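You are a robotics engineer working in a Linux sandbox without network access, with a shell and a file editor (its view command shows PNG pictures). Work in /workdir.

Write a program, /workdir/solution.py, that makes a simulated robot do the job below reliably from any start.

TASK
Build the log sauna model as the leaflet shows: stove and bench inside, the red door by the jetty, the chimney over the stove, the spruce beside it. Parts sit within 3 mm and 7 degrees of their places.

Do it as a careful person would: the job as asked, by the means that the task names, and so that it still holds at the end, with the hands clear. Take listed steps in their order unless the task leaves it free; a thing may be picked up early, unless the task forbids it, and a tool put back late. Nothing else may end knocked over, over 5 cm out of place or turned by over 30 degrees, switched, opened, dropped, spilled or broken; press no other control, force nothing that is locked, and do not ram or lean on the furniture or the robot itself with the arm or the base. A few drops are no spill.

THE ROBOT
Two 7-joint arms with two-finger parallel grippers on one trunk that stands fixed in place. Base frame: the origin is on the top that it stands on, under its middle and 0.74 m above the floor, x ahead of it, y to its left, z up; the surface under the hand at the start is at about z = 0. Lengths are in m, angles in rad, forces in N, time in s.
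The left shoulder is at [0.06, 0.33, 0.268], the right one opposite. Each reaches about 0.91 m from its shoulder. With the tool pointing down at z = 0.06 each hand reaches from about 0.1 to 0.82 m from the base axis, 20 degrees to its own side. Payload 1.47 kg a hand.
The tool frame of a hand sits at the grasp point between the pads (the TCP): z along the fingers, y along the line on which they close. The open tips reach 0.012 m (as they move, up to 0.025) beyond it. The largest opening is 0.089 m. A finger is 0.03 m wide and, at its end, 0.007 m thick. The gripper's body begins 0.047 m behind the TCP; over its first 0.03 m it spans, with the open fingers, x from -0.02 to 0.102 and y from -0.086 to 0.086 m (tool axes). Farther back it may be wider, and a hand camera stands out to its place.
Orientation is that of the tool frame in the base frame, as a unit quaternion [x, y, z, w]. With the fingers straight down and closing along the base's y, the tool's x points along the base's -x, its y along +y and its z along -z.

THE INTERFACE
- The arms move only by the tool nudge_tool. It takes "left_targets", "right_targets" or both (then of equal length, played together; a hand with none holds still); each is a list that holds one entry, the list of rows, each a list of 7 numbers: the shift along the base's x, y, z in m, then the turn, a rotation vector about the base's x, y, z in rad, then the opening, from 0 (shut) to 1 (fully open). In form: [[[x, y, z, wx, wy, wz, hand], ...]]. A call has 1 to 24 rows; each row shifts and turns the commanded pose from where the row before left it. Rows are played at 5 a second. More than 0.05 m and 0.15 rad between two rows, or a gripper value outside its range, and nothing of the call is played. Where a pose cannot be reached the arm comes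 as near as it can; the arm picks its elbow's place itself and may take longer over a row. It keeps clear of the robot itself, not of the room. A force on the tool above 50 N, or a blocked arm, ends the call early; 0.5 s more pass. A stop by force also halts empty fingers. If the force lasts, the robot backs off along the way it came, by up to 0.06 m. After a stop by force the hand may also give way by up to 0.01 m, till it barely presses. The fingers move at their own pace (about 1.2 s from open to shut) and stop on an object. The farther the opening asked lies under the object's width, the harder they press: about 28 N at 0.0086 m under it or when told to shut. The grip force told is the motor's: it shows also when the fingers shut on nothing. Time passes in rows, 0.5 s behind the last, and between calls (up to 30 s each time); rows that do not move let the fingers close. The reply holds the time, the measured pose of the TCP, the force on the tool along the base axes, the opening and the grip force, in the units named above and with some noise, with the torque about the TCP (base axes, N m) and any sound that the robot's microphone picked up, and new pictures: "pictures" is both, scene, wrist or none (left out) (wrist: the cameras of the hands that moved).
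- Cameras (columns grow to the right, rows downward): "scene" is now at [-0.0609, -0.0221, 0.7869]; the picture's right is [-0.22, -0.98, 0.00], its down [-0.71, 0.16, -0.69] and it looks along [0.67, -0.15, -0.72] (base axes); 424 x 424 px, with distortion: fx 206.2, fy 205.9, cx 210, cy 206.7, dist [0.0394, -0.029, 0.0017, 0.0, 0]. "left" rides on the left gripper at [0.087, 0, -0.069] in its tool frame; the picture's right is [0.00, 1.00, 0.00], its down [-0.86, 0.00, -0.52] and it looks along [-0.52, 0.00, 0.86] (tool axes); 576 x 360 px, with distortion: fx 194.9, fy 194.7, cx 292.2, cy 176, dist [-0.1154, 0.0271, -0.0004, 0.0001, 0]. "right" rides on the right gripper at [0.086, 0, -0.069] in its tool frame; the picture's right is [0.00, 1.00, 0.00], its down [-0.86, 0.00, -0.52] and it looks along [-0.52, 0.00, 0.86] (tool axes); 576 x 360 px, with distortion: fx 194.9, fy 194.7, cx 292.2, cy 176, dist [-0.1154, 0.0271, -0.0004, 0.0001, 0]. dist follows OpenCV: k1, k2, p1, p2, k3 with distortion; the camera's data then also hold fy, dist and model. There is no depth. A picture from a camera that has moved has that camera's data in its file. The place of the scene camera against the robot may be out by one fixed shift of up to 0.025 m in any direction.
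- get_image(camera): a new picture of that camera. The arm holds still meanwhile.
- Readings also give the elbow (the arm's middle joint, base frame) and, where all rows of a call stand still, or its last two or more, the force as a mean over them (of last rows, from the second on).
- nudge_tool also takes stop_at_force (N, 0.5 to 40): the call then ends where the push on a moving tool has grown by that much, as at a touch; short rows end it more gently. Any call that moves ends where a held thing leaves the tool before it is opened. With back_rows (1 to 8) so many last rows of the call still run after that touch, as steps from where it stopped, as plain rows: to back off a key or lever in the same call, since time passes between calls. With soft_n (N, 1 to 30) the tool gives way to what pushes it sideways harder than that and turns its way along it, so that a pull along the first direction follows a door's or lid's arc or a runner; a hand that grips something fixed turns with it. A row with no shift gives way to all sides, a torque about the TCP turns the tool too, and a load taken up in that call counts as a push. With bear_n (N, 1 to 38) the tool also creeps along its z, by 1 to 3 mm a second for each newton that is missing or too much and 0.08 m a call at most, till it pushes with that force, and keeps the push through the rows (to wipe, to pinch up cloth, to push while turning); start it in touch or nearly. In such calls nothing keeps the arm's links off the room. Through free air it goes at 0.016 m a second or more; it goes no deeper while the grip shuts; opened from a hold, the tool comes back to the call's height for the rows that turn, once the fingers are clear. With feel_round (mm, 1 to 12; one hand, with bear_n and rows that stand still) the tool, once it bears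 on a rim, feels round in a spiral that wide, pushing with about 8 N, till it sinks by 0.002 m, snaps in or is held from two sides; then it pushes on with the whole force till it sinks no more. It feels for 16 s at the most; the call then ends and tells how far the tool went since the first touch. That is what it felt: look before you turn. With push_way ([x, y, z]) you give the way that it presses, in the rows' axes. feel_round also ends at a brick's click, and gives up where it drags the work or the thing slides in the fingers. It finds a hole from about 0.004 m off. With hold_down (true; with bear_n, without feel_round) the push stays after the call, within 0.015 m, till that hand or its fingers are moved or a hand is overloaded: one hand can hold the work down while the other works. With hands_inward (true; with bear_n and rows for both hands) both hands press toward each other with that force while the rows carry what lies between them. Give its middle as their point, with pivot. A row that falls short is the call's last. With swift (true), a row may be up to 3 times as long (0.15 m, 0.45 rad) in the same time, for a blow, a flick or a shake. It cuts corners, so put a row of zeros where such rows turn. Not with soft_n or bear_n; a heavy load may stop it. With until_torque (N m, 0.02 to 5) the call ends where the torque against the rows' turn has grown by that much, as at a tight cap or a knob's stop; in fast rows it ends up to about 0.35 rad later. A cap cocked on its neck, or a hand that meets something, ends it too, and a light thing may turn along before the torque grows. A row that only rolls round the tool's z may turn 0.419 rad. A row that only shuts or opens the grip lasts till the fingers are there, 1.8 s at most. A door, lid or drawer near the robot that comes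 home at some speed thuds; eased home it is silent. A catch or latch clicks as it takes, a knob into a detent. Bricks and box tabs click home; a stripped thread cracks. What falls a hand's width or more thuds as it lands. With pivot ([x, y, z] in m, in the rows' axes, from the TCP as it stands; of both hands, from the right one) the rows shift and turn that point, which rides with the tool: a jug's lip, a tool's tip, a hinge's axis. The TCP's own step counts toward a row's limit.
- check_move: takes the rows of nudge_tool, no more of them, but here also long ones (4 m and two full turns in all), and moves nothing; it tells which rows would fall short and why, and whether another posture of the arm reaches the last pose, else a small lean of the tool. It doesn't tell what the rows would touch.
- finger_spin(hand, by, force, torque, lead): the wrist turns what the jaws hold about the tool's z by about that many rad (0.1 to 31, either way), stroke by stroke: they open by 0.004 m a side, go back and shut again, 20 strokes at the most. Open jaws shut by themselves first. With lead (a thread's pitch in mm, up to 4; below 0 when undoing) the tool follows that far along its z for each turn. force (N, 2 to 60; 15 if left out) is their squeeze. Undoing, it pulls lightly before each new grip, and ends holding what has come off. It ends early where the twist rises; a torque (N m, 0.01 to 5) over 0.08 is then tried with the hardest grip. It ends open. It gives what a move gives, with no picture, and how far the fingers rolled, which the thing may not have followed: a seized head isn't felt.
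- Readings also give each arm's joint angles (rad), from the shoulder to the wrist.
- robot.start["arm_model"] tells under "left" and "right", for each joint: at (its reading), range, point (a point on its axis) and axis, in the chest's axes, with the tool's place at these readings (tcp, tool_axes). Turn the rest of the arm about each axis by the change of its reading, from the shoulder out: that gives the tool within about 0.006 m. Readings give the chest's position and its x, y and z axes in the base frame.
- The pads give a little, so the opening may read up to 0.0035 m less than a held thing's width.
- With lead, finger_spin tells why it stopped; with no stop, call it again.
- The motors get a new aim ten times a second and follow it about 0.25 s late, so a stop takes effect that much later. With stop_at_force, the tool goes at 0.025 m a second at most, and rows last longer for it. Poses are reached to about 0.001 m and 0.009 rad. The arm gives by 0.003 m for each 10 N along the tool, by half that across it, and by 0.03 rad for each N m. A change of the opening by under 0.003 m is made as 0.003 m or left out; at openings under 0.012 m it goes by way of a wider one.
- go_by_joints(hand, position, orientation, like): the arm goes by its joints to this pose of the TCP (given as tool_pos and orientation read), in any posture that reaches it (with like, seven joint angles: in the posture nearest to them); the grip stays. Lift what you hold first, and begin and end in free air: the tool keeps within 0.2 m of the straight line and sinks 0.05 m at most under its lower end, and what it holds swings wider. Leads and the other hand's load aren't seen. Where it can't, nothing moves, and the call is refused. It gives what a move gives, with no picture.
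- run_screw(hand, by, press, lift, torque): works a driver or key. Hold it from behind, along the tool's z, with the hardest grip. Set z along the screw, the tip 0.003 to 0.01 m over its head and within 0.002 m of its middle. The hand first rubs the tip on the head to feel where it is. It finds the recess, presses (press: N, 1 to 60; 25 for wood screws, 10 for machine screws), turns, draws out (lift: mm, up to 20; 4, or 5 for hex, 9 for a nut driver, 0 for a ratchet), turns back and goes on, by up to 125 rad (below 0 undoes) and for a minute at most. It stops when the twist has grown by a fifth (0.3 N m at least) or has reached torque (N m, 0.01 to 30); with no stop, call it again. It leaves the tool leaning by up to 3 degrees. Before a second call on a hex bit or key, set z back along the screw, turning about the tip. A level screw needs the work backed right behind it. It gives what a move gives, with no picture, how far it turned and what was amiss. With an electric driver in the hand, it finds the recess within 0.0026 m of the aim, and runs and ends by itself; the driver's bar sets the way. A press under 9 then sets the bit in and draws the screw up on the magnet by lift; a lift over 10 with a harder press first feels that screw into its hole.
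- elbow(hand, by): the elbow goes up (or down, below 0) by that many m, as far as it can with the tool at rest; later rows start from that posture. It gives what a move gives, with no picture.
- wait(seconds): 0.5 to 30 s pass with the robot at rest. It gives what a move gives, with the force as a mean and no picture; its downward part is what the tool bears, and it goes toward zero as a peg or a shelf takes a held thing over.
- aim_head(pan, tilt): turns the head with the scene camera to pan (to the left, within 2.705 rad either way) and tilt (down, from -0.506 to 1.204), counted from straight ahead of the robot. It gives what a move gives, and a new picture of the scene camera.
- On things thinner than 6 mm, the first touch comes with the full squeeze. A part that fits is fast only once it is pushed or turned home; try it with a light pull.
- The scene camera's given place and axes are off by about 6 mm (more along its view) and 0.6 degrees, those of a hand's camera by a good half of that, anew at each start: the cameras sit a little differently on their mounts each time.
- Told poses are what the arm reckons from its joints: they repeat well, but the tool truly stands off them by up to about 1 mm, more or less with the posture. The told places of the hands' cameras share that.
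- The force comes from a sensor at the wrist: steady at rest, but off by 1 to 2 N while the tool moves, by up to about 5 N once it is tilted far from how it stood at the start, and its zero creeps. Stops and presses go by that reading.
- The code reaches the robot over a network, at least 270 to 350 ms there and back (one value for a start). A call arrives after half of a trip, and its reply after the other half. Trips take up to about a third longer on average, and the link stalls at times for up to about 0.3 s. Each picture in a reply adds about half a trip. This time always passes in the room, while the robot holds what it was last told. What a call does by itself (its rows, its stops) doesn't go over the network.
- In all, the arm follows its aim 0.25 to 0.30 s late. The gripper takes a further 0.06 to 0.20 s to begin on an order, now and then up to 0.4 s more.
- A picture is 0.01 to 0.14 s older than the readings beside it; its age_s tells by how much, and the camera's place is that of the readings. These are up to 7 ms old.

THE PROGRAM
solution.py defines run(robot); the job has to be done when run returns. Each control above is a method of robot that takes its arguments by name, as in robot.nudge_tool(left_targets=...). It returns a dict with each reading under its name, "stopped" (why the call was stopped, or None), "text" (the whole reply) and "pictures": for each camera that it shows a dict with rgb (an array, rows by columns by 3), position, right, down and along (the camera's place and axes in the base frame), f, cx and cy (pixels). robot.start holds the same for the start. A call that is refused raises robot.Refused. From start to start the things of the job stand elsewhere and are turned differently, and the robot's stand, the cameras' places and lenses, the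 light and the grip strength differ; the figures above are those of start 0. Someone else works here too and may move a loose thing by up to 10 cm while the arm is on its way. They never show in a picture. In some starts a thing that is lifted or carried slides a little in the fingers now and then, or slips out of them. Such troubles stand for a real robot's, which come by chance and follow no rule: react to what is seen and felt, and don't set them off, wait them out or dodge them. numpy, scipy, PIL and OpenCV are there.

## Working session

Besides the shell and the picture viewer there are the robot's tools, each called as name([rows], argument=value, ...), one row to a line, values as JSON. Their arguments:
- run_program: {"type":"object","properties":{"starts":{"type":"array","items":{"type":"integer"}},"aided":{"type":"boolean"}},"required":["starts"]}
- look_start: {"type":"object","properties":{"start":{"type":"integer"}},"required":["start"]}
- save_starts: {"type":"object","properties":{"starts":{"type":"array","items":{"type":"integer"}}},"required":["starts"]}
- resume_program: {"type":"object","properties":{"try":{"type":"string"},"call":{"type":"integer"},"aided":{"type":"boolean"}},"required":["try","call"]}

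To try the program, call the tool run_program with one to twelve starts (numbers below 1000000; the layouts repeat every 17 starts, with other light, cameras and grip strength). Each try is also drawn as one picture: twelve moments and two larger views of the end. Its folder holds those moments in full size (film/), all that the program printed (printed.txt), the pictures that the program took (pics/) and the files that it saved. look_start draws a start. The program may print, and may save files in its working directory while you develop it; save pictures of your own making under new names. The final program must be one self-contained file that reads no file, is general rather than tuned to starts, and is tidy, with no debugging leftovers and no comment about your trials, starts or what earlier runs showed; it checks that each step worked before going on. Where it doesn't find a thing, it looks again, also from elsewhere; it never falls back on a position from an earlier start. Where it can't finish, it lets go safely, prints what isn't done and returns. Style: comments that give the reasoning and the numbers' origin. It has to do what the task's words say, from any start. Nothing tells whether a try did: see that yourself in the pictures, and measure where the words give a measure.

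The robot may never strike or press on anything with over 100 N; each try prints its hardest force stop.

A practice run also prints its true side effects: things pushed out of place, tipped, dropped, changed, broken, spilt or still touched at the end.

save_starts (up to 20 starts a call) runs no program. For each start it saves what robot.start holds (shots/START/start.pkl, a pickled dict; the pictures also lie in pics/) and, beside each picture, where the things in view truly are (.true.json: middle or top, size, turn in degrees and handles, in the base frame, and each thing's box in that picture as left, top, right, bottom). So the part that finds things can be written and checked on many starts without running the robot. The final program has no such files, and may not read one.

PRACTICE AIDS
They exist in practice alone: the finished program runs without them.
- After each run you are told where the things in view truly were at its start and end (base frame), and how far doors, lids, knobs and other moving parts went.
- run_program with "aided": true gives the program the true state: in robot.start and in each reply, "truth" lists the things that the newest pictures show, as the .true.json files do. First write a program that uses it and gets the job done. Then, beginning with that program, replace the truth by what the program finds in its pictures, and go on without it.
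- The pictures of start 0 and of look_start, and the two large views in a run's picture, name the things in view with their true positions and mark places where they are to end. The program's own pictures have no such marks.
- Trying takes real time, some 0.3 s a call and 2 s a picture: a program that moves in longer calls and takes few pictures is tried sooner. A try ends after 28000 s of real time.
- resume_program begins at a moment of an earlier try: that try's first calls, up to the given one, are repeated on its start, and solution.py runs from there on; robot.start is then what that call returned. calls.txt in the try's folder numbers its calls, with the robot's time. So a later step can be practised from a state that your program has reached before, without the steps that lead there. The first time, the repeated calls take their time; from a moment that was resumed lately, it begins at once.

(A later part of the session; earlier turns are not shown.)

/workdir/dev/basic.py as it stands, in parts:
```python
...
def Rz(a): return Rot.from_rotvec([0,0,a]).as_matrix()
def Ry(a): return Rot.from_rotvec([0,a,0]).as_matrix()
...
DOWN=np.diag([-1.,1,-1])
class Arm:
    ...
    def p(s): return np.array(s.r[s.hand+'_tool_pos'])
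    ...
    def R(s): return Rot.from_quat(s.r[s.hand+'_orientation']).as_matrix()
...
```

View /workdir/v/a.png

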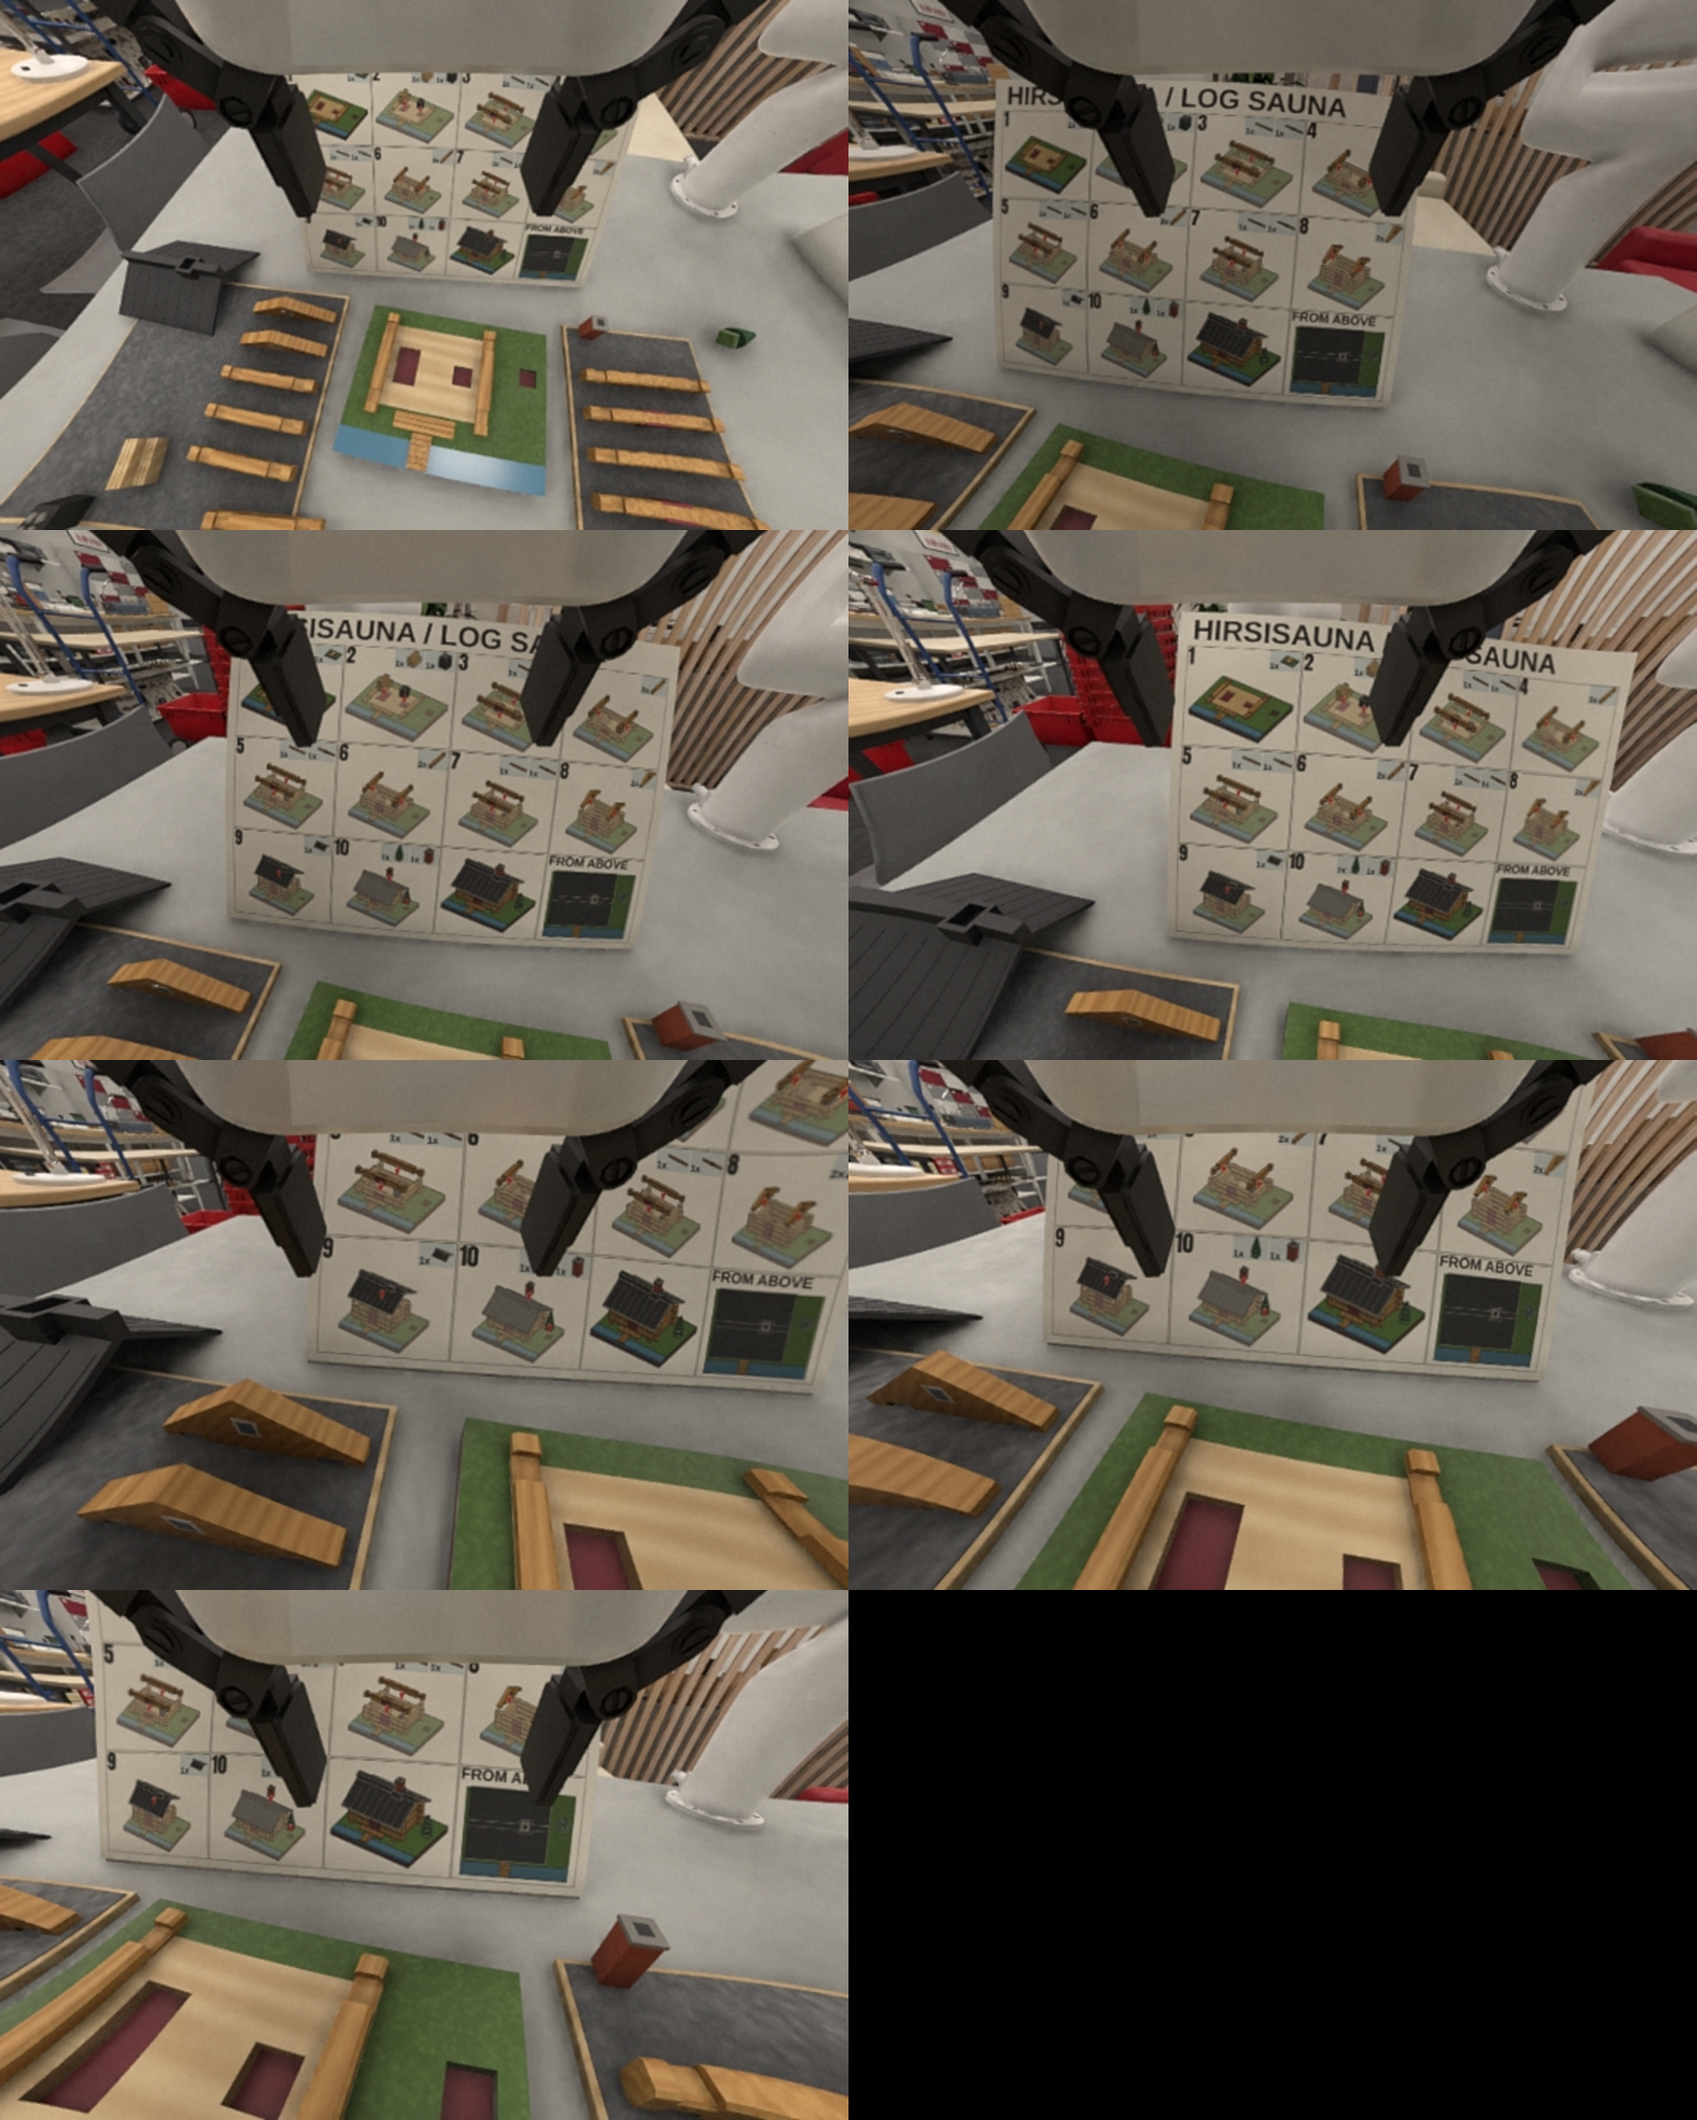

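```bash
cd /workdir; cat > dev/geo.py <<'E'
import numpy as np, cv2, json, glob
from scipy.spatial.transform import Rotation as Rot
class Cam:
    def __init__(s,d,img=None):
        s.p=np.array(d['position'],float); R=np.array([d['right'],d['down'],d['along']],float).T
        u,_,vt=np.linalg.svd(R); s.R=u@vt
        s.K=np.array([[d['f'],0,d['cx']],[0,d['fy'],d['cy']],[0,0,1.]]); s.dist=np.array(d['dist'],float); s.img=img
    def proj(s,P):
        P=np.atleast_2d(P); c=(P-s.p)@s.R
        return cv2.projectPoints(c,np.zeros(3),np.zeros(3),s.K,s.dist)[0][:,0]
    def ray(s,uv):
        uv=np.atleast_2d(np.array(uv,float))
        n=cv2.undistortPointsIter(uv[:,None],s.K,s.dist,None,None,(3,100,1e-9))[:,0]
        r=np.c_[n,np.ones(len(n))]@s.R.T
        return r/np.linalg.norm(r,axis=1)[:,None]
    def on(s,uv,z):
        r=s.ray(uv); return s.p+r*((z-s.p[2])/r[:,2])[:,None]
def load(f):
    f=f.replace('.png','')
    return Cam(json.load(open(f+'.json')),cv2.imread(f+'.png'))
def tri(obs):
    A=np.zeros((3,3));b=np.zeros(3)
    for c,uv in obs:
        r=c.ray(uv)[0];M=np.eye(3)-np.outer(r,r);A+=M;b+=M@c.p
    X=np.linalg.solve(A,b)
    return X,[np.round(c.proj(X)[0]-uv,1) for c,uv in obs]
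E
python3 - <<'E'
import sys; sys.path.insert(0,'dev')
from geo import *
np.set_printoptions(precision=4,suppress=True)
fs=sorted(glob.glob('runs/004_start0/pics/*_right.png'))[1:]
C=[load(f) for f in fs]
def px(i,x,y):
    x=x*1844/1726-(i%2)*922; y=y*2304/2156-(i//2)*576
    return C[i],(575-((x+.5)/1.6-.5),359-((y+.5)/1.6-.5))
print('BL',tri([px(1,1016,378),px(2,232,935),px(3,1190,953),px(4,313,1386),px(6,102,1891)]))
print('BR',tri([px(1,1416,411),px(2,641,964),px(3,1598,968),px(4,826,1415),px(6,588,1927)]))
print('TR',tri([px(2,692,657),px(3,1664,663)]))
print('TL',tri([px(1,1013,81),px(3,1203,617)]))
E
```

```text
BL (array([ 0.3404, -0.3836,  0.0004]), [array([0.5, 2.1]), array([-0.5,  0.2]), array([ 0.4, -1.9]), array([-0.5, -0.5]), array([-0.5, -0.6])])
BR (array([ 0.3002,  0.0339, -0.0031]), [array([ 2.8, -0. ]), array([-0.9,  1.6]), array([0.2, 0.1]), array([-0.4, -1. ]), array([-2.5, -0.8])])
TR (array([0.1505, 0.0226, 0.2609]), [array([-0.,  0.]), array([ 0., -0.])])
TL (array([ 0.192 , -0.3944,  0.2616]), [array([0.9, 2.1]), array([-0.2, -2.3])])
```

```bash
cd /workdir; cat > dev/kin.py <<'E'
class Kin:
    def __init__(s,start,hand):
        m=start['arm_model'][hand]; c=np.array(start['chest position'])
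        s.at=np.array(m['at']); s.lo,s.hi=np.array(m['range']).T
        s.pt=np.array(m['point'])+c; s.ax=np.array(m['axis']); s.ax/=np.linalg.norm(s.ax,axis=1)[:,None]
        s.tcp=np.array(m['tcp'])+c; s.R0=Rot.from_matrix(np.array(m['tool_axes']).T).as_matrix()
    def fk(s,q):
        q=np.atleast_2d(q); n=len(q); R=np.tile(np.eye(3),(n,1,1)); t=np.zeros((n,3)); P=[];A=[]
        for j in range(7):
            P.append(R@s.pt[j]+t); A.append(R@s.ax[j])
            R=R@Rot.from_rotvec(np.outer(q[:,j]-s.at[j],s.ax[j])).as_matrix()
            t=P[-1]-R@s.pt[j]
        return R@s.tcp+t,R@s.R0,np.stack(P,1),np.stack(A,1)
E
python3 - <<'E'
import numpy as np,pickle
from scipy.spatial.transform import Rotation as Rot
exec(open('dev/kin.py').read())
np.set_printoptions(precision=4,suppress=True,linewidth=150)
st=pickle.load(open('shots/0/start.pkl','rb'))
for h in ['left','right']:
    k=Kin(st,h)
    print(h,[x[0] for x in k.fk(np.zeros(7))])
k=Kin(st,'right')
for q in [[1.62, -0.229, -1.218, 1.904, -0.222, 1.325, -2.677],[1.346, -0.134, -1.0, 1.911, -0.119, 1.307, -1.253],[1.134, -0.312, -0.703, 2.072, -0.211, 1.316, 0.365],[1.288, 0.234, -0.803, 2.14, 0.363, 1.229, 0.138]]:
    p,R,P,A=k.fk(q);print(p,P[0,3],P[0,4])
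for i in range(17):
    st=pickle.load(open(f'shots/{i}/start.pkl','rb'))
    print(i,st['left_joint angles'],st['right_joint angles'],st['chest position'],st['arm_model']['left']['point'][0],st['arm_model']['right']['point'][0])
for i in range(17):
    st=pickle.load(open(f'shots/{i}/start.pkl','rb'))
    for h in ['left','right']:
        p=st['pictures'][h]; R=Rot.from_quat(st[h+'_orientation']).as_matrix()
        print(i,h,(p['position']-st[h+'_tool_pos'])@R,p['along']@R,p['f'],p['cx'],p['cy'],p['dist'],p['rgb'].shape)
E
```

```text
left [array([-0.041 ,  0.3301,  1.1507]), array([[-1.    , -0.0004,  0.    ],
       [ 0.0004, -1.    , -0.    ],
       [ 0.    , -0.    ,  1.    ]]), array([[ 0.06  ,  0.33  ,  0.2683],
       [ 0.06  ,  0.33  ,  0.2683],
       [ 0.06  ,  0.33  ,  0.5613],
       [ 0.1125,  0.33  ,  0.5614],
       [ 0.035 ,  0.33  ,  0.9039],
       [ 0.035 ,  0.33  ,  0.9039],
       [-0.041 ,  0.3301,  1.0009]]), array([[ 0.    ,  0.    , -1.    ],
       [ 0.0001,  1.    ,  0.    ],
       [ 0.    ,  0.    , -1.    ],
       [ 0.0002,  1.    ,  0.    ],
       [ 0.0001, -0.    , -1.    ],
       [ 0.0003,  1.    , -0.    ],
       [-0.    ,  0.    , -1.    ]])]
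right [array([-0.041 , -0.33  ,  1.1507]), array([[-1.    , -0.0001, -0.    ],
       [ 0.0001, -1.    , -0.    ],
       [-0.    , -0.    ,  1.    ]]), array([[ 0.06  , -0.33  ,  0.2683],
       [ 0.06  , -0.33  ,  0.2683],
       [ 0.06  , -0.33  ,  0.5613],
       [ 0.1125, -0.33  ,  0.5613],
       [ 0.035 , -0.33  ,  0.9039],
       [ 0.035 , -0.33  ,  0.9039],
       [-0.041 , -0.33  ,  1.0009]]), array([[ 0.    ,  0.    ,  1.    ],
       [-0.    ,  1.    ,  0.    ],
       [-0.0001, -0.0001,  1.    ],
       [-0.0001,  1.    ,  0.0001],
       [-0.    , -0.0002,  1.    ],
       [ 0.    ,  1.    ,  0.0001],
       [-0.    , -0.    ,  1.    ]])]
[[ 0.5002 -0.2002  0.3005]] [ 0.1116 -0.3764  0.5578] [ 0.4325 -0.2341  0.5474]
[[ 0.4998 -0.201   0.2999]] [ 0.1006 -0.3506  0.5625] [ 0.4295 -0.2286  0.5468]
[[ 0.4497 -0.1985  0.2998]] [ 0.0688 -0.3914  0.5595] [ 0.3828 -0.2346  0.5466]
[[ 0.3797 -0.0994  0.1197]] [ 0.1251 -0.2413  0.5449] [ 0.4078 -0.1198  0.3756]
0 [0.679, -0.325, -0.269, 2.145, -0.089, 1.311, -2.695] [1.368, -0.607, -0.845, 2.257, -0.454, 1.344, -2.41] [-0.0, -0.0, 0.2683] [0.06, 0.33, 0.0] [0.06, -0.33, 0.0]
1 [0.616, 0.267, 0.154, 1.717, -0.044, 1.159, -2.36] [-0.848, 0.173, -0.433, 1.861, 0.079, 1.126, 1.834] [-0.0, -0.0001, 0.2679] [0.06, 0.33, 0.0] [0.06, -0.33, 0.0]
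2 [0.567, 0.183, 0.161, 1.527, -0.03, 1.435, -2.414] [-1.148, 0.164, -0.108, 1.874, 0.019, 1.103, 1.88] [0.0, -0.0001, 0.268] [0.06, 0.33, 0.0] [0.06, -0.33, 0.0]
3 [1.075, -0.515, -0.424, 2.183, -0.206, 1.44, -2.412] [1.075, -0.649, -0.435, 2.227, -0.26, 1.518, -2.41] [0.0, 0.0001, 0.2679] [0.06, 0.33, 0.0] [0.06, -0.33, 0.0]
4 [0.74, 0.035, 0.093, 1.81, -0.003, 1.295, -2.309] [-0.763, 0.803, 1.182, 1.396, -0.738, 1.422, -2.733] [-0.0001, -0.0001, 0.2679] [0.06, 0.33, 0.0] [0.06, -0.33, 0.0]
5 [1.234, -0.494, -0.86, 2.103, -0.375, 1.388, -2.63] [0.935, -0.166, -0.428, 2.08, -0.073, 1.213, -2.604] [0.0, 0.0001, 0.2678] [0.06, 0.33, 0.0] [0.06, -0.33, 0.0]
6 [0.538, 0.197, 0.206, 1.527, -0.04, 1.421, -2.395] [-0.412, -0.284, -0.695, 2.3, -0.206, 1.072, 2.155] [0.0001, -0.0002, 0.2679] [0.06, 0.33, 0.0] [0.06, -0.33, 0.0]
7 [-0.466, -0.264, 0.073, 2.26, 0.021, 1.143, 2.737] [0.71, 0.276, 0.073, 1.557, -0.021, 1.309, -2.356] [-0.0002, -0.0, 0.268] [0.06, 0.33, 0.0] [0.06, -0.33, 0.0]
8 [0.489, 0.349, 0.244, 1.539, -0.089, 1.264, -2.396] [1.81, -0.628, -1.508, 1.88, -0.644, 1.356, -2.665] [0.0001, 0.0001, 0.268] [0.06, 0.33, 0.0] [0.06, -0.33, 0.0]
9 [1.002, -0.365, -0.339, 2.119, -0.122, 1.37, -2.429] [1.435, -0.874, -0.949, 2.079, -0.675, 1.649, -2.498] [0.0001, -0.0001, 0.268] [0.06, 0.33, 0.0] [0.06, -0.33, 0.0]
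10 [0.517, 0.234, 0.25, 1.676, -0.061, 1.239, -2.363] [1.808, -0.627, -1.497, 1.864, -0.639, 1.375, -2.67] [-0.0, -0.0, 0.268] [0.06, 0.33, 0.0] [0.06, -0.33, 0.0]
11 [0.922, -0.55, -0.323, 2.206, -0.168, 1.464, -2.48] [1.374, -0.616, -0.812, 2.178, -0.438, 1.431, -2.412] [-0.0001, 0.0001, 0.2679] [0.06, 0.33, 0.0] [0.06, -0.33, 0.0]
12 [0.757, 0.099, 0.12, 1.6, -0.012, 1.442, -2.264] [-0.602, 0.623, 0.846, 1.419, -0.471, 1.307, -2.869] [0.0001, -0.0, 0.268] [0.06, 0.33, 0.0] [0.06, -0.33, 0.0]
13 [1.073, -0.499, -0.422, 2.192, -0.201, 1.414, -2.412] [1.398, -0.548, -0.85, 2.194, -0.414, 1.347, -2.417] [0.0, 0.0001, 0.2679] [0.06, 0.33, 0.0] [0.06, -0.33, 0.0]
14 [0.682, 0.264, 0.087, 1.653, -0.024, 1.227, -2.367] [-0.632, 0.29, -1.016, 1.869, 0.271, 1.133, 1.396] [0.0001, 0.0001, 0.268] [0.06, 0.33, 0.0] [0.06, -0.33, 0.0]
15 [0.396, 0.253, 0.318, 1.581, -0.08, 1.321, -2.417] [1.124, -0.628, -0.885, 2.21, -0.482, 1.386, -2.702] [0.0001, 0.0001, 0.268] [0.06, 0.33, 0.0] [0.06, -0.33, 0.0]
16 [0.744, 0.098, 0.134, 1.726, -0.012, 1.319, -2.262] [1.827, -0.682, -1.543, 1.939, -0.712, 1.304, -2.625] [-0.0001, -0.0, 0.2681] [0.06, 0.33, 0.0] [0.06, -0.33, 0.0]
0 left [ 0.0869  0.0005 -0.0688] [-0.5173  0.0007  0.8558] 194.9 292.2 176.0 [-0.1154  0.0271 -0.0004  0.0001  0.    ] (360, 576, 3)
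0 right [ 0.0867 -0.0013 -0.0687] [-0.5165  0.0003  0.8563] 194.9 292.2 176.0 [-0.1154  0.0271 -0.0004  0.0001  0.    ] (360, 576, 3)
1 left [ 0.0871 -0.0004 -0.069 ] [-0.5189 -0.0002  0.8549] 194.9 292.2 176.0 [-0.1154  0.0271 -0.0004  0.0001  0.    ] (360, 576, 3)
1 right [ 0.0863  0.0007 -0.069 ] [-0.5181  0.0009  0.8553] 194.9 292.2 176.0 [-0.1154  0.0271 -0.0004  0.0001  0.    ] (360, 576, 3)
2 left [ 0.0869  0.0002 -0.0692] [-0.5172  0.      0.8558] 194.9 292.2 176.0 [-0.1154  0.0271 -0.0004  0.0001  0.    ] (360, 576, 3)
2 right [ 0.0857 -0.0013 -0.0691] [-0.517  0.     0.856] 194.9 292.2 176.0 [-0.1154  0.0271 -0.0004  0.0001  0.    ] (360, 576, 3)
3 left [ 0.0866  0.0005 -0.069 ] [-0.5171 -0.      0.8559] 194.9 292.2 176.0 [-0.1154  0.0271 -0.0004  0.0001  0.    ] (360, 576, 3)
3 right [ 0.0875 -0.001  -0.0691] [-0.5165 -0.0011  0.8563] 194.9 292.2 176.0 [-0.1154  0.0271 -0.0004  0.0001  0.    ] (360, 576, 3)
4 left [ 0.086   0.0007 -0.069 ] [-0.517  -0.0018  0.8559] 194.9 292.2 176.0 [-0.1154  0.0271 -0.0004  0.0001  0.    ] (360, 576, 3)
4 right [ 0.088  -0.0003 -0.069 ] [-0.5171 -0.0004  0.856 ] 194.9 292.2 176.0 [-0.1154  0.0271 -0.0004  0.0001  0.    ] (360, 576, 3)
5 left [ 0.0872 -0.0005 -0.0691] [-0.5177 -0.0009  0.8555] 194.9 292.2 176.0 [-0.1154  0.0271 -0.0004  0.0001  0.    ] (360, 576, 3)
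5 right [ 0.0851  0.0007 -0.0689] [-0.5184  0.0001  0.8551] 194.9 292.2 176.0 [-0.1154  0.0271 -0.0004  0.0001  0.    ] (360, 576, 3)
6 left [ 0.0869 -0.0005 -0.069 ] [-0.5155 -0.0009  0.8569] 194.9 292.2 176.0 [-0.1154  0.0271 -0.0004  0.0001  0.    ] (360, 576, 3)
6 right [ 0.0858  0.0007 -0.069 ] [-0.5155 -0.0008  0.8569] 194.9 292.2 176.0 [-0.1154  0.0271 -0.0004  0.0001  0.    ] (360, 576, 3)
7 left [ 0.0872  0.0009 -0.0688] [-0.5173 -0.0005  0.8559] 194.9 292.2 176.0 [-0.1154  0.0271 -0.0004  0.0001  0.    ] (360, 576, 3)
7 right [ 0.0867 -0.0011 -0.0693] [-0.5174  0.      0.8558] 194.9 292.2 176.0 [-0.1154  0.0271 -0.0004  0.0001  0.    ] (360, 576, 3)
8 left [ 0.0868 -0.0007 -0.0688] [-0.5155  0.0001  0.8569] 194.9 292.2 176.0 [-0.1154  0.0271 -0.0004  0.0001  0.    ] (360, 576, 3)
8 right [ 0.0857  0.0013 -0.0688] [-0.5164  0.0006  0.8563] 194.9 292.2 176.0 [-0.1154  0.0271 -0.0004  0.0001  0.    ] (360, 576, 3)
9 left [ 0.0869  0.0012 -0.0687] [-0.5157 -0.0014  0.8567] 194.9 292.2 176.0 [-0.1154  0.0271 -0.0004  0.0001  0.    ] (360, 576, 3)
9 right [ 0.0869 -0.0015 -0.069 ] [-0.5163  0.0001  0.8564] 194.9 292.2 176.0 [-0.1154  0.0271 -0.0004  0.0001  0.    ] (360, 576, 3)
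10 left [ 0.0858  0.0005 -0.069 ] [-0.517   0.0002  0.856 ] 194.9 292.2 176.0 [-0.1154  0.0271 -0.0004  0.0001  0.    ] (360, 576, 3)
10 right [ 0.0877 -0.0005 -0.0689] [-0.5158 -0.0013  0.8567] 194.9 292.2 176.0 [-0.1154  0.0271 -0.0004  0.0001  0.    ] (360, 576, 3)
11 left [ 0.0871 -0.0006 -0.0691] [-0.5157 -0.0009  0.8568] 194.9 292.2 176.0 [-0.1154  0.0271 -0.0004  0.0001  0.    ] (360, 576, 3)
11 right [ 0.0853  0.0008 -0.0689] [-0.5165 -0.0016  0.8563] 194.9 292.2 176.0 [-0.1154  0.0271 -0.0004  0.0001  0.    ] (360, 576, 3)
12 left [ 0.0873 -0.0003 -0.0691] [-0.5171 -0.0014  0.856 ] 194.9 292.2 176.0 [-0.1154  0.0271 -0.0004  0.0001  0.    ] (360, 576, 3)
12 right [ 0.0856  0.0006 -0.0693] [-0.5165 -0.0012  0.8563] 194.9 292.2 176.0 [-0.1154  0.0271 -0.0004  0.0001  0.    ] (360, 576, 3)
13 left [ 0.0873  0.0002 -0.0693] [-0.5165 -0.0002  0.8563] 194.9 292.2 176.0 [-0.1154  0.0271 -0.0004  0.0001  0.    ] (360, 576, 3)
13 right [ 0.0858 -0.001  -0.0691] [-0.517   0.0002  0.856 ] 194.9 292.2 176.0 [-0.1154  0.0271 -0.0004  0.0001  0.    ] (360, 576, 3)
14 left [ 0.086  -0.0001 -0.0691] [-0.5177  0.0001  0.8555] 194.9 292.2 176.0 [-0.1154  0.0271 -0.0004  0.0001  0.    ] (360, 576, 3)
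14 right [ 0.0878  0.0009 -0.0692] [-0.5173  0.0003  0.8559] 194.9 292.2 176.0 [-0.1154  0.0271 -0.0004  0.0001  0.    ] (360, 576, 3)
15 left [ 0.0868  0.0009 -0.0692] [-0.5162  0.0001  0.8565] 194.9 292.2 176.0 [-0.1154  0.0271 -0.0004  0.0001  0.    ] (360, 576, 3)
15 right [ 0.0873 -0.0011 -0.0692] [-0.5169  0.0002  0.8561] 194.9 292.2 176.0 [-0.1154  0.0271 -0.0004  0.0001  0.    ] (360, 576, 3)
16 left [ 0.0863  0.0006 -0.0687] [-0.5174 -0.0001  0.8558] 194.9 292.2 176.0 [-0.1154  0.0271 -0.0004  0.0001  0.    ] (360, 576, 3)
16 right [ 0.0872 -0.0013 -0.069 ] [-0.5157  0.0002  0.8568] 194.9 292.2 176.0 [-0.1154  0.0271 -0.0004  0.0001  0.    ] (360, 576, 3)
```

```bash
cd /workdir; cat >> dev/kin.py <<'E'
    def ik(s,p,R,iters=25):
        p=np.atleast_2d(p); R=np.reshape(R,(-1,3,3)); n=len(p)
        d=p-s.pt[0]; az=np.arctan2(d[:,1],d[:,0]); sg=np.sign(s.ax[0][2])
        q=np.tile([0,0.3,0,1.6,0,1.2,0.],(n,1)); q[:,0]=sg*az
        _,R0,_,A=s.fk(q)
        x=R[:,:,0]; 
        # roll seed: twist of the target about the tool axis
        rel=Rot.from_matrix(R0.transpose(0,2,1)@R).as_quat()
        q[:,6]=(2*np.arctan2(rel[:,2],rel[:,3])+np.pi)%(2*np.pi)-np.pi
        for _ in range(iters):
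            t,Rq,P,A=s.fk(q)
            e=np.c_[p-t,0.3*Rot.from_matrix(R@Rq.transpose(0,2,1)).as_rotvec()]
            J=np.concatenate([np.cross(A,t[:,None]-P),0.3*A],2).transpose(0,2,1); J[:,:,2]=0
            dq=(J.transpose(0,2,1)@np.linalg.solve(J@J.transpose(0,2,1)+1e-4*np.eye(6),e[:,:,None]))[:,:,0]
            q+=dq*np.minimum(1,0.5/(np.abs(dq).max(1,keepdims=True)+1e-9))
            q[:,3]=np.maximum(q[:,3],0.42)
        q[:,6]=(q[:,6]+np.pi)%(2*np.pi)-np.pi
        return q,np.linalg.norm(e,axis=1)
CAMP=np.array([0.087,0,-0.069]); CAMR=np.array([[0,1,0],[-0.856,0,-0.517],[-0.517,0,0.856]]).T
class Arm2(Arm):
    def __init__(s,robot,hand):
        Arm.__init__(s,robot,hand); s.k=Kin(robot.start,hand)
    def ok(s,p,R):
        q,e=s.k.ik(p,R); q=q[0]
        return e[0]<1e-3 and abs(q[6])<2.65 and np.all(q>s.k.lo+0.1) and np.all(q<s.k.hi-0.1)
    def move(s,p,R,step=0.04,**kw):
        q1=s.k.ik(p,R)[0][0]; q0=np.array(s.r[s.hand+'_joint angles'])
        p0,R0=s.p,s.R
        n=int(max(1,np.ceil(np.linalg.norm(np.array(p)-p0)/step),np.ceil(np.abs(q1-q0)[6]/0.11),np.ceil(Rot.from_matrix(R@R0.T).magnitude()/0.1)))
        t=np.linspace(0,1,n+1)
        rel=Rot.from_matrix(R0.T@R); x=rel.as_quat(); tw=2*np.arctan2(x[2],x[3])
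        swing=(rel*Rot.from_rotvec([0,0,-tw])).as_rotvec()
        sg=np.sign(s.k.ax[0][2])
        az=lambda v:np.arctan2(*(v-s.k.pt[0])[1::-1])
        guess=q1[6]-q0[6]-(az(np.array(p))-az(p0))
        tw+=2*np.pi*np.round((guess-tw)/(2*np.pi))
        n=int(max(1,np.ceil(np.linalg.norm(np.array(p)-p0)/step),np.ceil(np.hypot(tw,np.linalg.norm(swing))/0.13)))
        t=np.linspace(0,1,n+1)
        Rs=Rot.from_matrix(R0)*Rot.from_rotvec(np.outer(t,swing))*Rot.from_rotvec(np.outer(t,[0,0,tw]))
        w=(Rs[1:]*Rs[:-1].inv()).as_rotvec()
        rows=[[*map(float,(np.array(p)-p0)/n),*map(float,x),s.grip] for x in w]
        for i in range(0,len(rows),24):
            s.r=s.robot.nudge_tool(**{s.hand+'_targets':[rows[i:i+24]]},**kw)
            if s.r['stopped']: print('STOP',s.r['stopped']); break
        print(s.hand,'mv',np.round(p,3),'err',np.round(s.p-p,4),np.round(Rot.from_matrix(R@s.R.T).as_rotvec(),3),s.r[s.hand+'_joint angles'],np.round(q1,2),s.r['clock'])
        return s.r
    def viewpose(s,target,yaw,dist,tilt=0,row=0.25):
        """tool pose with target `dist` from the camera, `row` rad above the optical axis"""
        R=Rz(yaw)@Ry(-tilt)@DOWN
        d=R@CAMR@np.array([0,-np.sin(row),np.cos(row)])
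        return np.array(target)-d*dist-R@CAMP,R
    def snap(s,tag):
        r=s.robot.get_image(camera=s.hand); pic=r['pictures'][s.hand]
        SNAPS.append(dict(tag=tag,hand=s.hand,pic=pic,r={k:v for k,v in s.r.items() if k not in('pictures','text')},r2={k:v for k,v in r.items() if k not in('pictures','text')}))
        pickle.dump(SNAPS,open('snaps.pkl','wb'))
SNAPS=[]
E
cat dev/basic.py dev/kin.py > solution.py; cat >> solution.py <<'E'
def run(robot):
    R=Arm2(robot,'right'); L=Arm2(robot,'left')
    L.move([0.35,0.5,0.3],Rz(-0.0)@Rz(1.2)@DOWN)
    R.move([0.5,-0.2,0.3],Rz(-1.5)@DOWN)
    def tour(tag,c,top,dist,yaws,tilt=0,row=0.0):
        for y in yaws:
            p,Q=R.viewpose(c,np.radians(y),dist,tilt,row)
            if p[2]<top+0.035: 
                print('low',tag,p); p[2]=top+0.035
            if not R.ok(p,Q): print('skip',tag,y); continue
            if np.linalg.norm(p-R.p)>0.12:
                R.move([*R.p[:2],max(0.15,R.p[2])],R.R); R.move([*p[:2],max(0.15,p[2])],Q)
            R.move(p,Q); R.snap(tag)
    tour('plinth',[0.486,-0.16,0.02],0.03,0.24,[-60,-90,-135,180,135,90,60])
    tour('plinthc',[0.486,-0.16,0.02],0.03,0.15,[90,180,-90])
    tour('sill',[0.52,-0.10,0.025],0.03,0.13,[-90,180,90])
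    tour('door',[0.582,0.085,0.02],0.03,0.13,[100,150,210,-70])
    tour('chim',[0.405,0.04,0.03],0.055,0.13,[210,150])
    tour('short',[0.555,-0.377,0.02],0.05,0.14,[-90,180,90])
    tour('gable',[0.463,-0.379,0.03],0.07,0.15,[135,180,225],tilt=0.3)
    tour('bench',[0.64,-0.51,0.025],0.045,0.13,[-100,-160,140,80,30])
    tour('roof',[0.39,-0.57,0.04],0.07,0.2,[30,90,135,180,225,260])
    R.move([*R.p[:2],0.2],R.R)
    R.move([0.45,-0.2,0.2],Rz(3.0)@DOWN)
    for y in (-0.07,-0.17,-0.27):
        for z in (0.22,0.13):
            c=np.array([0.32-z*0.577-(y+0.175)*0.1,y,z])
            Q=Rz(3.24)@Ry(-0.3)@DOWN
            n=np.array([0.866,0.085,0.5])
            cam=c+n*0.125
            R.move(cam-Q@CAMP,Q); R.snap('leaf')
    R.move([0.45,-0.2,0.3],Rz(3.0)@DOWN)
E
python3 - <<'E'
exec(open('solution.py').read())
np.set_printoptions(precision=3,suppress=True)
st=pickle.load(open('shots/0/start.pkl','rb'))
class Rb: start=st
R=Arm2(Rb,'right'); L=Arm2(Rb,'left')
print(L.k.ik([0.35,0.5,0.3],Rz(1.2)@DOWN),L.k.ik([0.35,0.5,0.3],Rz(-1.2)@DOWN),R.k.ik([0.5,-0.2,0.3],Rz(-1.5)@DOWN))
for tl in (0,0.3,-0.3): print(R.viewpose([0,0,0],0,0.15,tl,0))
for tl in (0.3,-0.3,0,0.6):
  Q=Rz(3.24)@Ry(tl)@DOWN; n=np.array([0.866,0.085,0.5])
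  for pt in [[0,0,0.02],[0,0.05,0.02],[0.102,0,-0.047],[-0.02,0,-0.047],[-0.05,0,-0.1],[-0.13,0,-0.25]]: print(tl,pt,0.125+(Q@(pt-CAMP))@n)
E
```

```text
(array([[-0.53 , -0.488,  0.   ,  2.296, -0.   ,  1.334, -2.472]]), array([0.])) (array([[-0.53 , -0.488,  0.   ,  2.296, -0.   ,  1.334,  1.411]]), array([0.])) (array([[ 0.287, -0.069,  0.   ,  1.912, -0.   ,  1.298, -1.354]]), array([0.]))
(array([0.009, 0.   , 0.059]), array([[-1.,  0.,  0.],
       [ 0.,  1.,  0.],
       [ 0.,  0., -1.]]))
(array([-0.009,  0.   ,  0.06 ]), array([[-0.955,  0.   ,  0.296],
       [ 0.   ,  1.   ,  0.   ],
       [-0.296,  0.   , -0.955]]))
(array([0.027, 0.   , 0.054]), array([[-0.955,  0.   , -0.296],
       [ 0.   ,  1.   ,  0.   ],
       [ 0.296,  0.   , -0.955]]))
0.3 [0, 0, 0.02] 0.020195941849638535
0.3 [0, 0.05, 0.02] 0.020220667869675454
0.3 [0.102, 0, -0.047] 0.13483445903495944
0.3 [-0.02, 0, -0.047] 0.015389507272214067
0.3 [-0.05, 0, -0.1] -0.002294748924535933
0.3 [-0.13, 0, -0.25] -0.04754160957133635
-0.3 [0, 0, 0.02] 0.00013345378855771084
-0.3 [0, 0.05, 0.02] 0.00015817980859461622
-0.3 [0.102, 0, -0.047] 0.11908704455421257
-0.3 [-0.02, 0, -0.047] 0.035695558004150627
-0.3 [-0.05, 0, -0.1] 0.05413483542468708
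-0.3 [-0.13, 0, -0.25] 0.10967466890733996
0 [0, 0, 0.02] 0.004795963529030917
0 [0, 0.05, 0.02] 0.004820689549067836
0 [0.102, 0, -0.047] 0.12705242008120157
0 [-0.02, 0, -0.047] 0.02089273675409549
0 [-0.05, 0, -0.1] 0.021287896591692335
0 [-0.13, 0, -0.25] 0.026674989491950643
0.6 [0, 0, 0.02] 0.044957754552004695
0.6 [0, 0.05, 0.02] 0.044982480572041614
0.6 [0.102, 0, -0.047] 0.1417380150526139
0.6 [-0.02, 0, -0.047] 0.01967745665812294
0.6 [-0.05, 0, -0.1] -0.01450653363507573
0.6 [-0.13, 0, -0.25] -0.10634558052387372
```

```bash
cd /workdir; sed -i 's/Rz(-0.0)@Rz(1.2)@DOWN/Rz(1.2)@DOWN/; s/Q=Rz(3.24)@Ry(-0.3)@DOWN/Q=Rz(3.24)@DOWN/; s/cam=c+n\*0.125/cam=c+n*0.148/; s/for z in (0.22,0.13)/for z in (0.22,0.15)/' solution.py
```

```text
(no output)
```

run_program(starts=[0], aided=true)

```text
start 0: the program ran to its end; ended at 158 s after 101 calls; force stops 0; side effects: none; picture: runs/005_start0/film.png
truly, at the start (base frame, m): sauna plinth middle [0.486, -0.16, 0.015], turned 87.0 degrees; model stove middle [0.671, -0.539, 0.027], turned -178.0 degrees; model sauna bench middle [0.621, -0.489, 0.025], turned 103.0 degrees; door log middle [0.67, 0.085, 0.019], turned 90.0 degrees; long log middle [0.626, 0.085, 0.019], turned 90.0 degrees; short log middle [0.648, -0.331, 0.019], turned -83.0 degrees; short log middle [0.601, -0.376, 0.019], turned 91.0 degrees; door log middle [0.582, 0.085, 0.019], turned 90.0 degrees; long log middle [0.538, 0.085, 0.019], turned 90.0 degrees; short log middle [0.555, -0.377, 0.019], turned 91.0 degrees; short log middle [0.509, -0.378, 0.019], turned 91.0 degrees; door log middle [0.494, 0.085, 0.019], turned 90.0 degrees; long log middle [0.45, 0.085, 0.019], turned 90.0 degrees; model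 gable middle [0.463, -0.379, 0.03], turned 91.0 degrees; model gable middle [0.417, -0.38, 0.03], turned 91.0 degrees; model roof middle [0.39, -0.57, 0.035], turned 88.0 degrees
truly, at the end (base frame, m): sauna plinth middle [0.486, -0.16, 0.015], turned 87.0 degrees; model stove middle [0.671, -0.539, 0.027], turned -178.0 degrees; model sauna bench middle [0.621, -0.489, 0.025], turned 103.0 degrees; door log middle [0.67, 0.085, 0.019], turned 90.0 degrees; long log middle [0.626, 0.085, 0.019], turned 90.0 degrees; short log middle [0.648, -0.331, 0.019], turned -83.0 degrees; short log middle [0.601, -0.376, 0.019], turned 91.0 degrees; door log middle [0.582, 0.085, 0.019], turned 90.0 degrees; long log middle [0.538, 0.085, 0.019], turned 90.0 degrees; short log middle [0.555, -0.377, 0.019], turned 91.0 degrees; short log middle [0.509, -0.378, 0.019], turned 91.0 degrees; door log middle [0.494, 0.085, 0.019], turned 90.0 degrees; long log middle [0.45, 0.085, 0.019], turned 90.0 degrees; model gable middle [0.463, -0.379, 0.03], turned 91.0 degrees; model gable middle [0.417, -0.38, 0.03], turned 91.0 degrees; model roof middle [0.39, -0.57, 0.035], turned 88.0 degrees
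006] [0.923, 0.646, -1.696, 2.316, 0.757, 1.063, 0.33] [-0.66 -0.05  0.    2.37 -0.    0.83  0.91] 125.5
right mv [ 0.402 -0.582  0.142] err [ 0.      0.0005 -0.0001] [-0.004  0.002 -0.001] [0.96, 0.452, -1.662, 2.313, 0.565, 0.956, -0.281] [-0.64 -0.03  0.    2.34 -0.    0.83  0.15] 128.3
right mv [ 0.406 -0.57   0.142] err [ 0.0003  0.0001 -0.0001] [0.    0.004 0.002] [1.094, 0.276, -1.731, 2.342, 0.361, 0.874, -0.878] [-0.61 -0.04  0.    2.35 -0.    0.83 -0.61] 131.1
right mv [ 0.402 -0.558  0.142] err [ 0.0001 -0.0006 -0.0003] [0.    0.004 0.004] [1.314, 0.218, -1.925, 2.386, 0.278, 0.848, -1.587] [-0.59 -0.07  0.    2.39 -0.    0.83 -1.37] 134.0
right mv [ 0.393 -0.554  0.142] err [0.0004 0.0003 0.0005] [ 0.004  0.001 -0.006] [1.449, 0.232, -2.056, 2.419, 0.272, 0.848, -2.201] [-0.59 -0.11  0.    2.42 -0.    0.82 -1.99] 136.5
right mv [ 0.393 -0.554  0.2  ] err [0.0002 0.0002 0.0006] [-0.     0.     0.003] [1.527, 0.356, -2.185, 2.327, 0.332, 1.047, -2.257] [-0.59 -0.2   0.    2.34 -0.    1.   -1.99] 138.3
right mv [ 0.45 -0.2   0.2 ] err [-0.0005 -0.0002 -0.0005] [0.004 0.002 0.003] [1.847, 1.051, -1.899, 2.218, 0.965, 1.492, -0.291] [ 0.32 -0.16  0.    2.3  -0.    1.    0.46] 141.6
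right mv [ 0.224 -0.066  0.225] err [-0.0007 -0.0004 -0.0003] [-0.006 -0.    -0.004] [2.665, 1.381, -2.196, 2.456, 0.963, 1.789, -0.023] [ 1.01 -0.55  0.    2.55 -0.    1.14  0.92] 144.1
right mv [ 0.265 -0.066  0.155] err [0.0002 0.0003 0.0004] [ 0.    -0.002  0.   ] [2.623, 1.241, -1.967, 2.52, 1.063, 1.52, -0.049] [ 0.91 -0.36  0.    2.63 -0.    0.88  0.81] 146.1
right mv [ 0.234 -0.166  0.225] err [-0.     -0.0008  0.0001] [-0.004  0.006  0.   ] [2.731, 1.335, -2.381, 2.658, 0.745, 1.688, -0.176] [ 0.76 -0.86  0.    2.73  0.    1.27  0.66] 148.4
right mv [ 0.275 -0.166  0.155] err [ 0.0004  0.0003 -0.0003] [ 0.004 -0.006  0.   ] [2.625, 1.227, -2.122, 2.721, 0.932, 1.47, -0.257] [ 0.65 -0.63  0.    2.82 -0.    0.96  0.55] 150.5
right mv [ 0.244 -0.266  0.225] err [-0.      0.0003  0.0003] [-0.002 -0.     0.   ] [2.59, 1.323, -2.567, 2.766, 0.557, 1.641, -0.449] [ 0.33 -1.07  0.    2.82  0.    1.4   0.24] 152.9
right mv [ 0.285 -0.266  0.155] err [-0.0005 -0.0004  0.0001] [ 0.    -0.006  0.   ] [2.541, 1.145, -2.323, 2.854, 0.747, 1.354, -0.483] [ 0.28 -0.82  0.    2.91  0.    1.04  0.18] 154.9
right mv [ 0.45 -0.2   0.3 ] err [0.0014 0.0003 0.    ] [0.008 0.001 0.003] [2.012, 0.709, -2.053, 2.03, 0.611, 1.499, -0.066] [ 0.32 -0.23  0.    2.08 -0.    1.29  0.46] 157.6
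```

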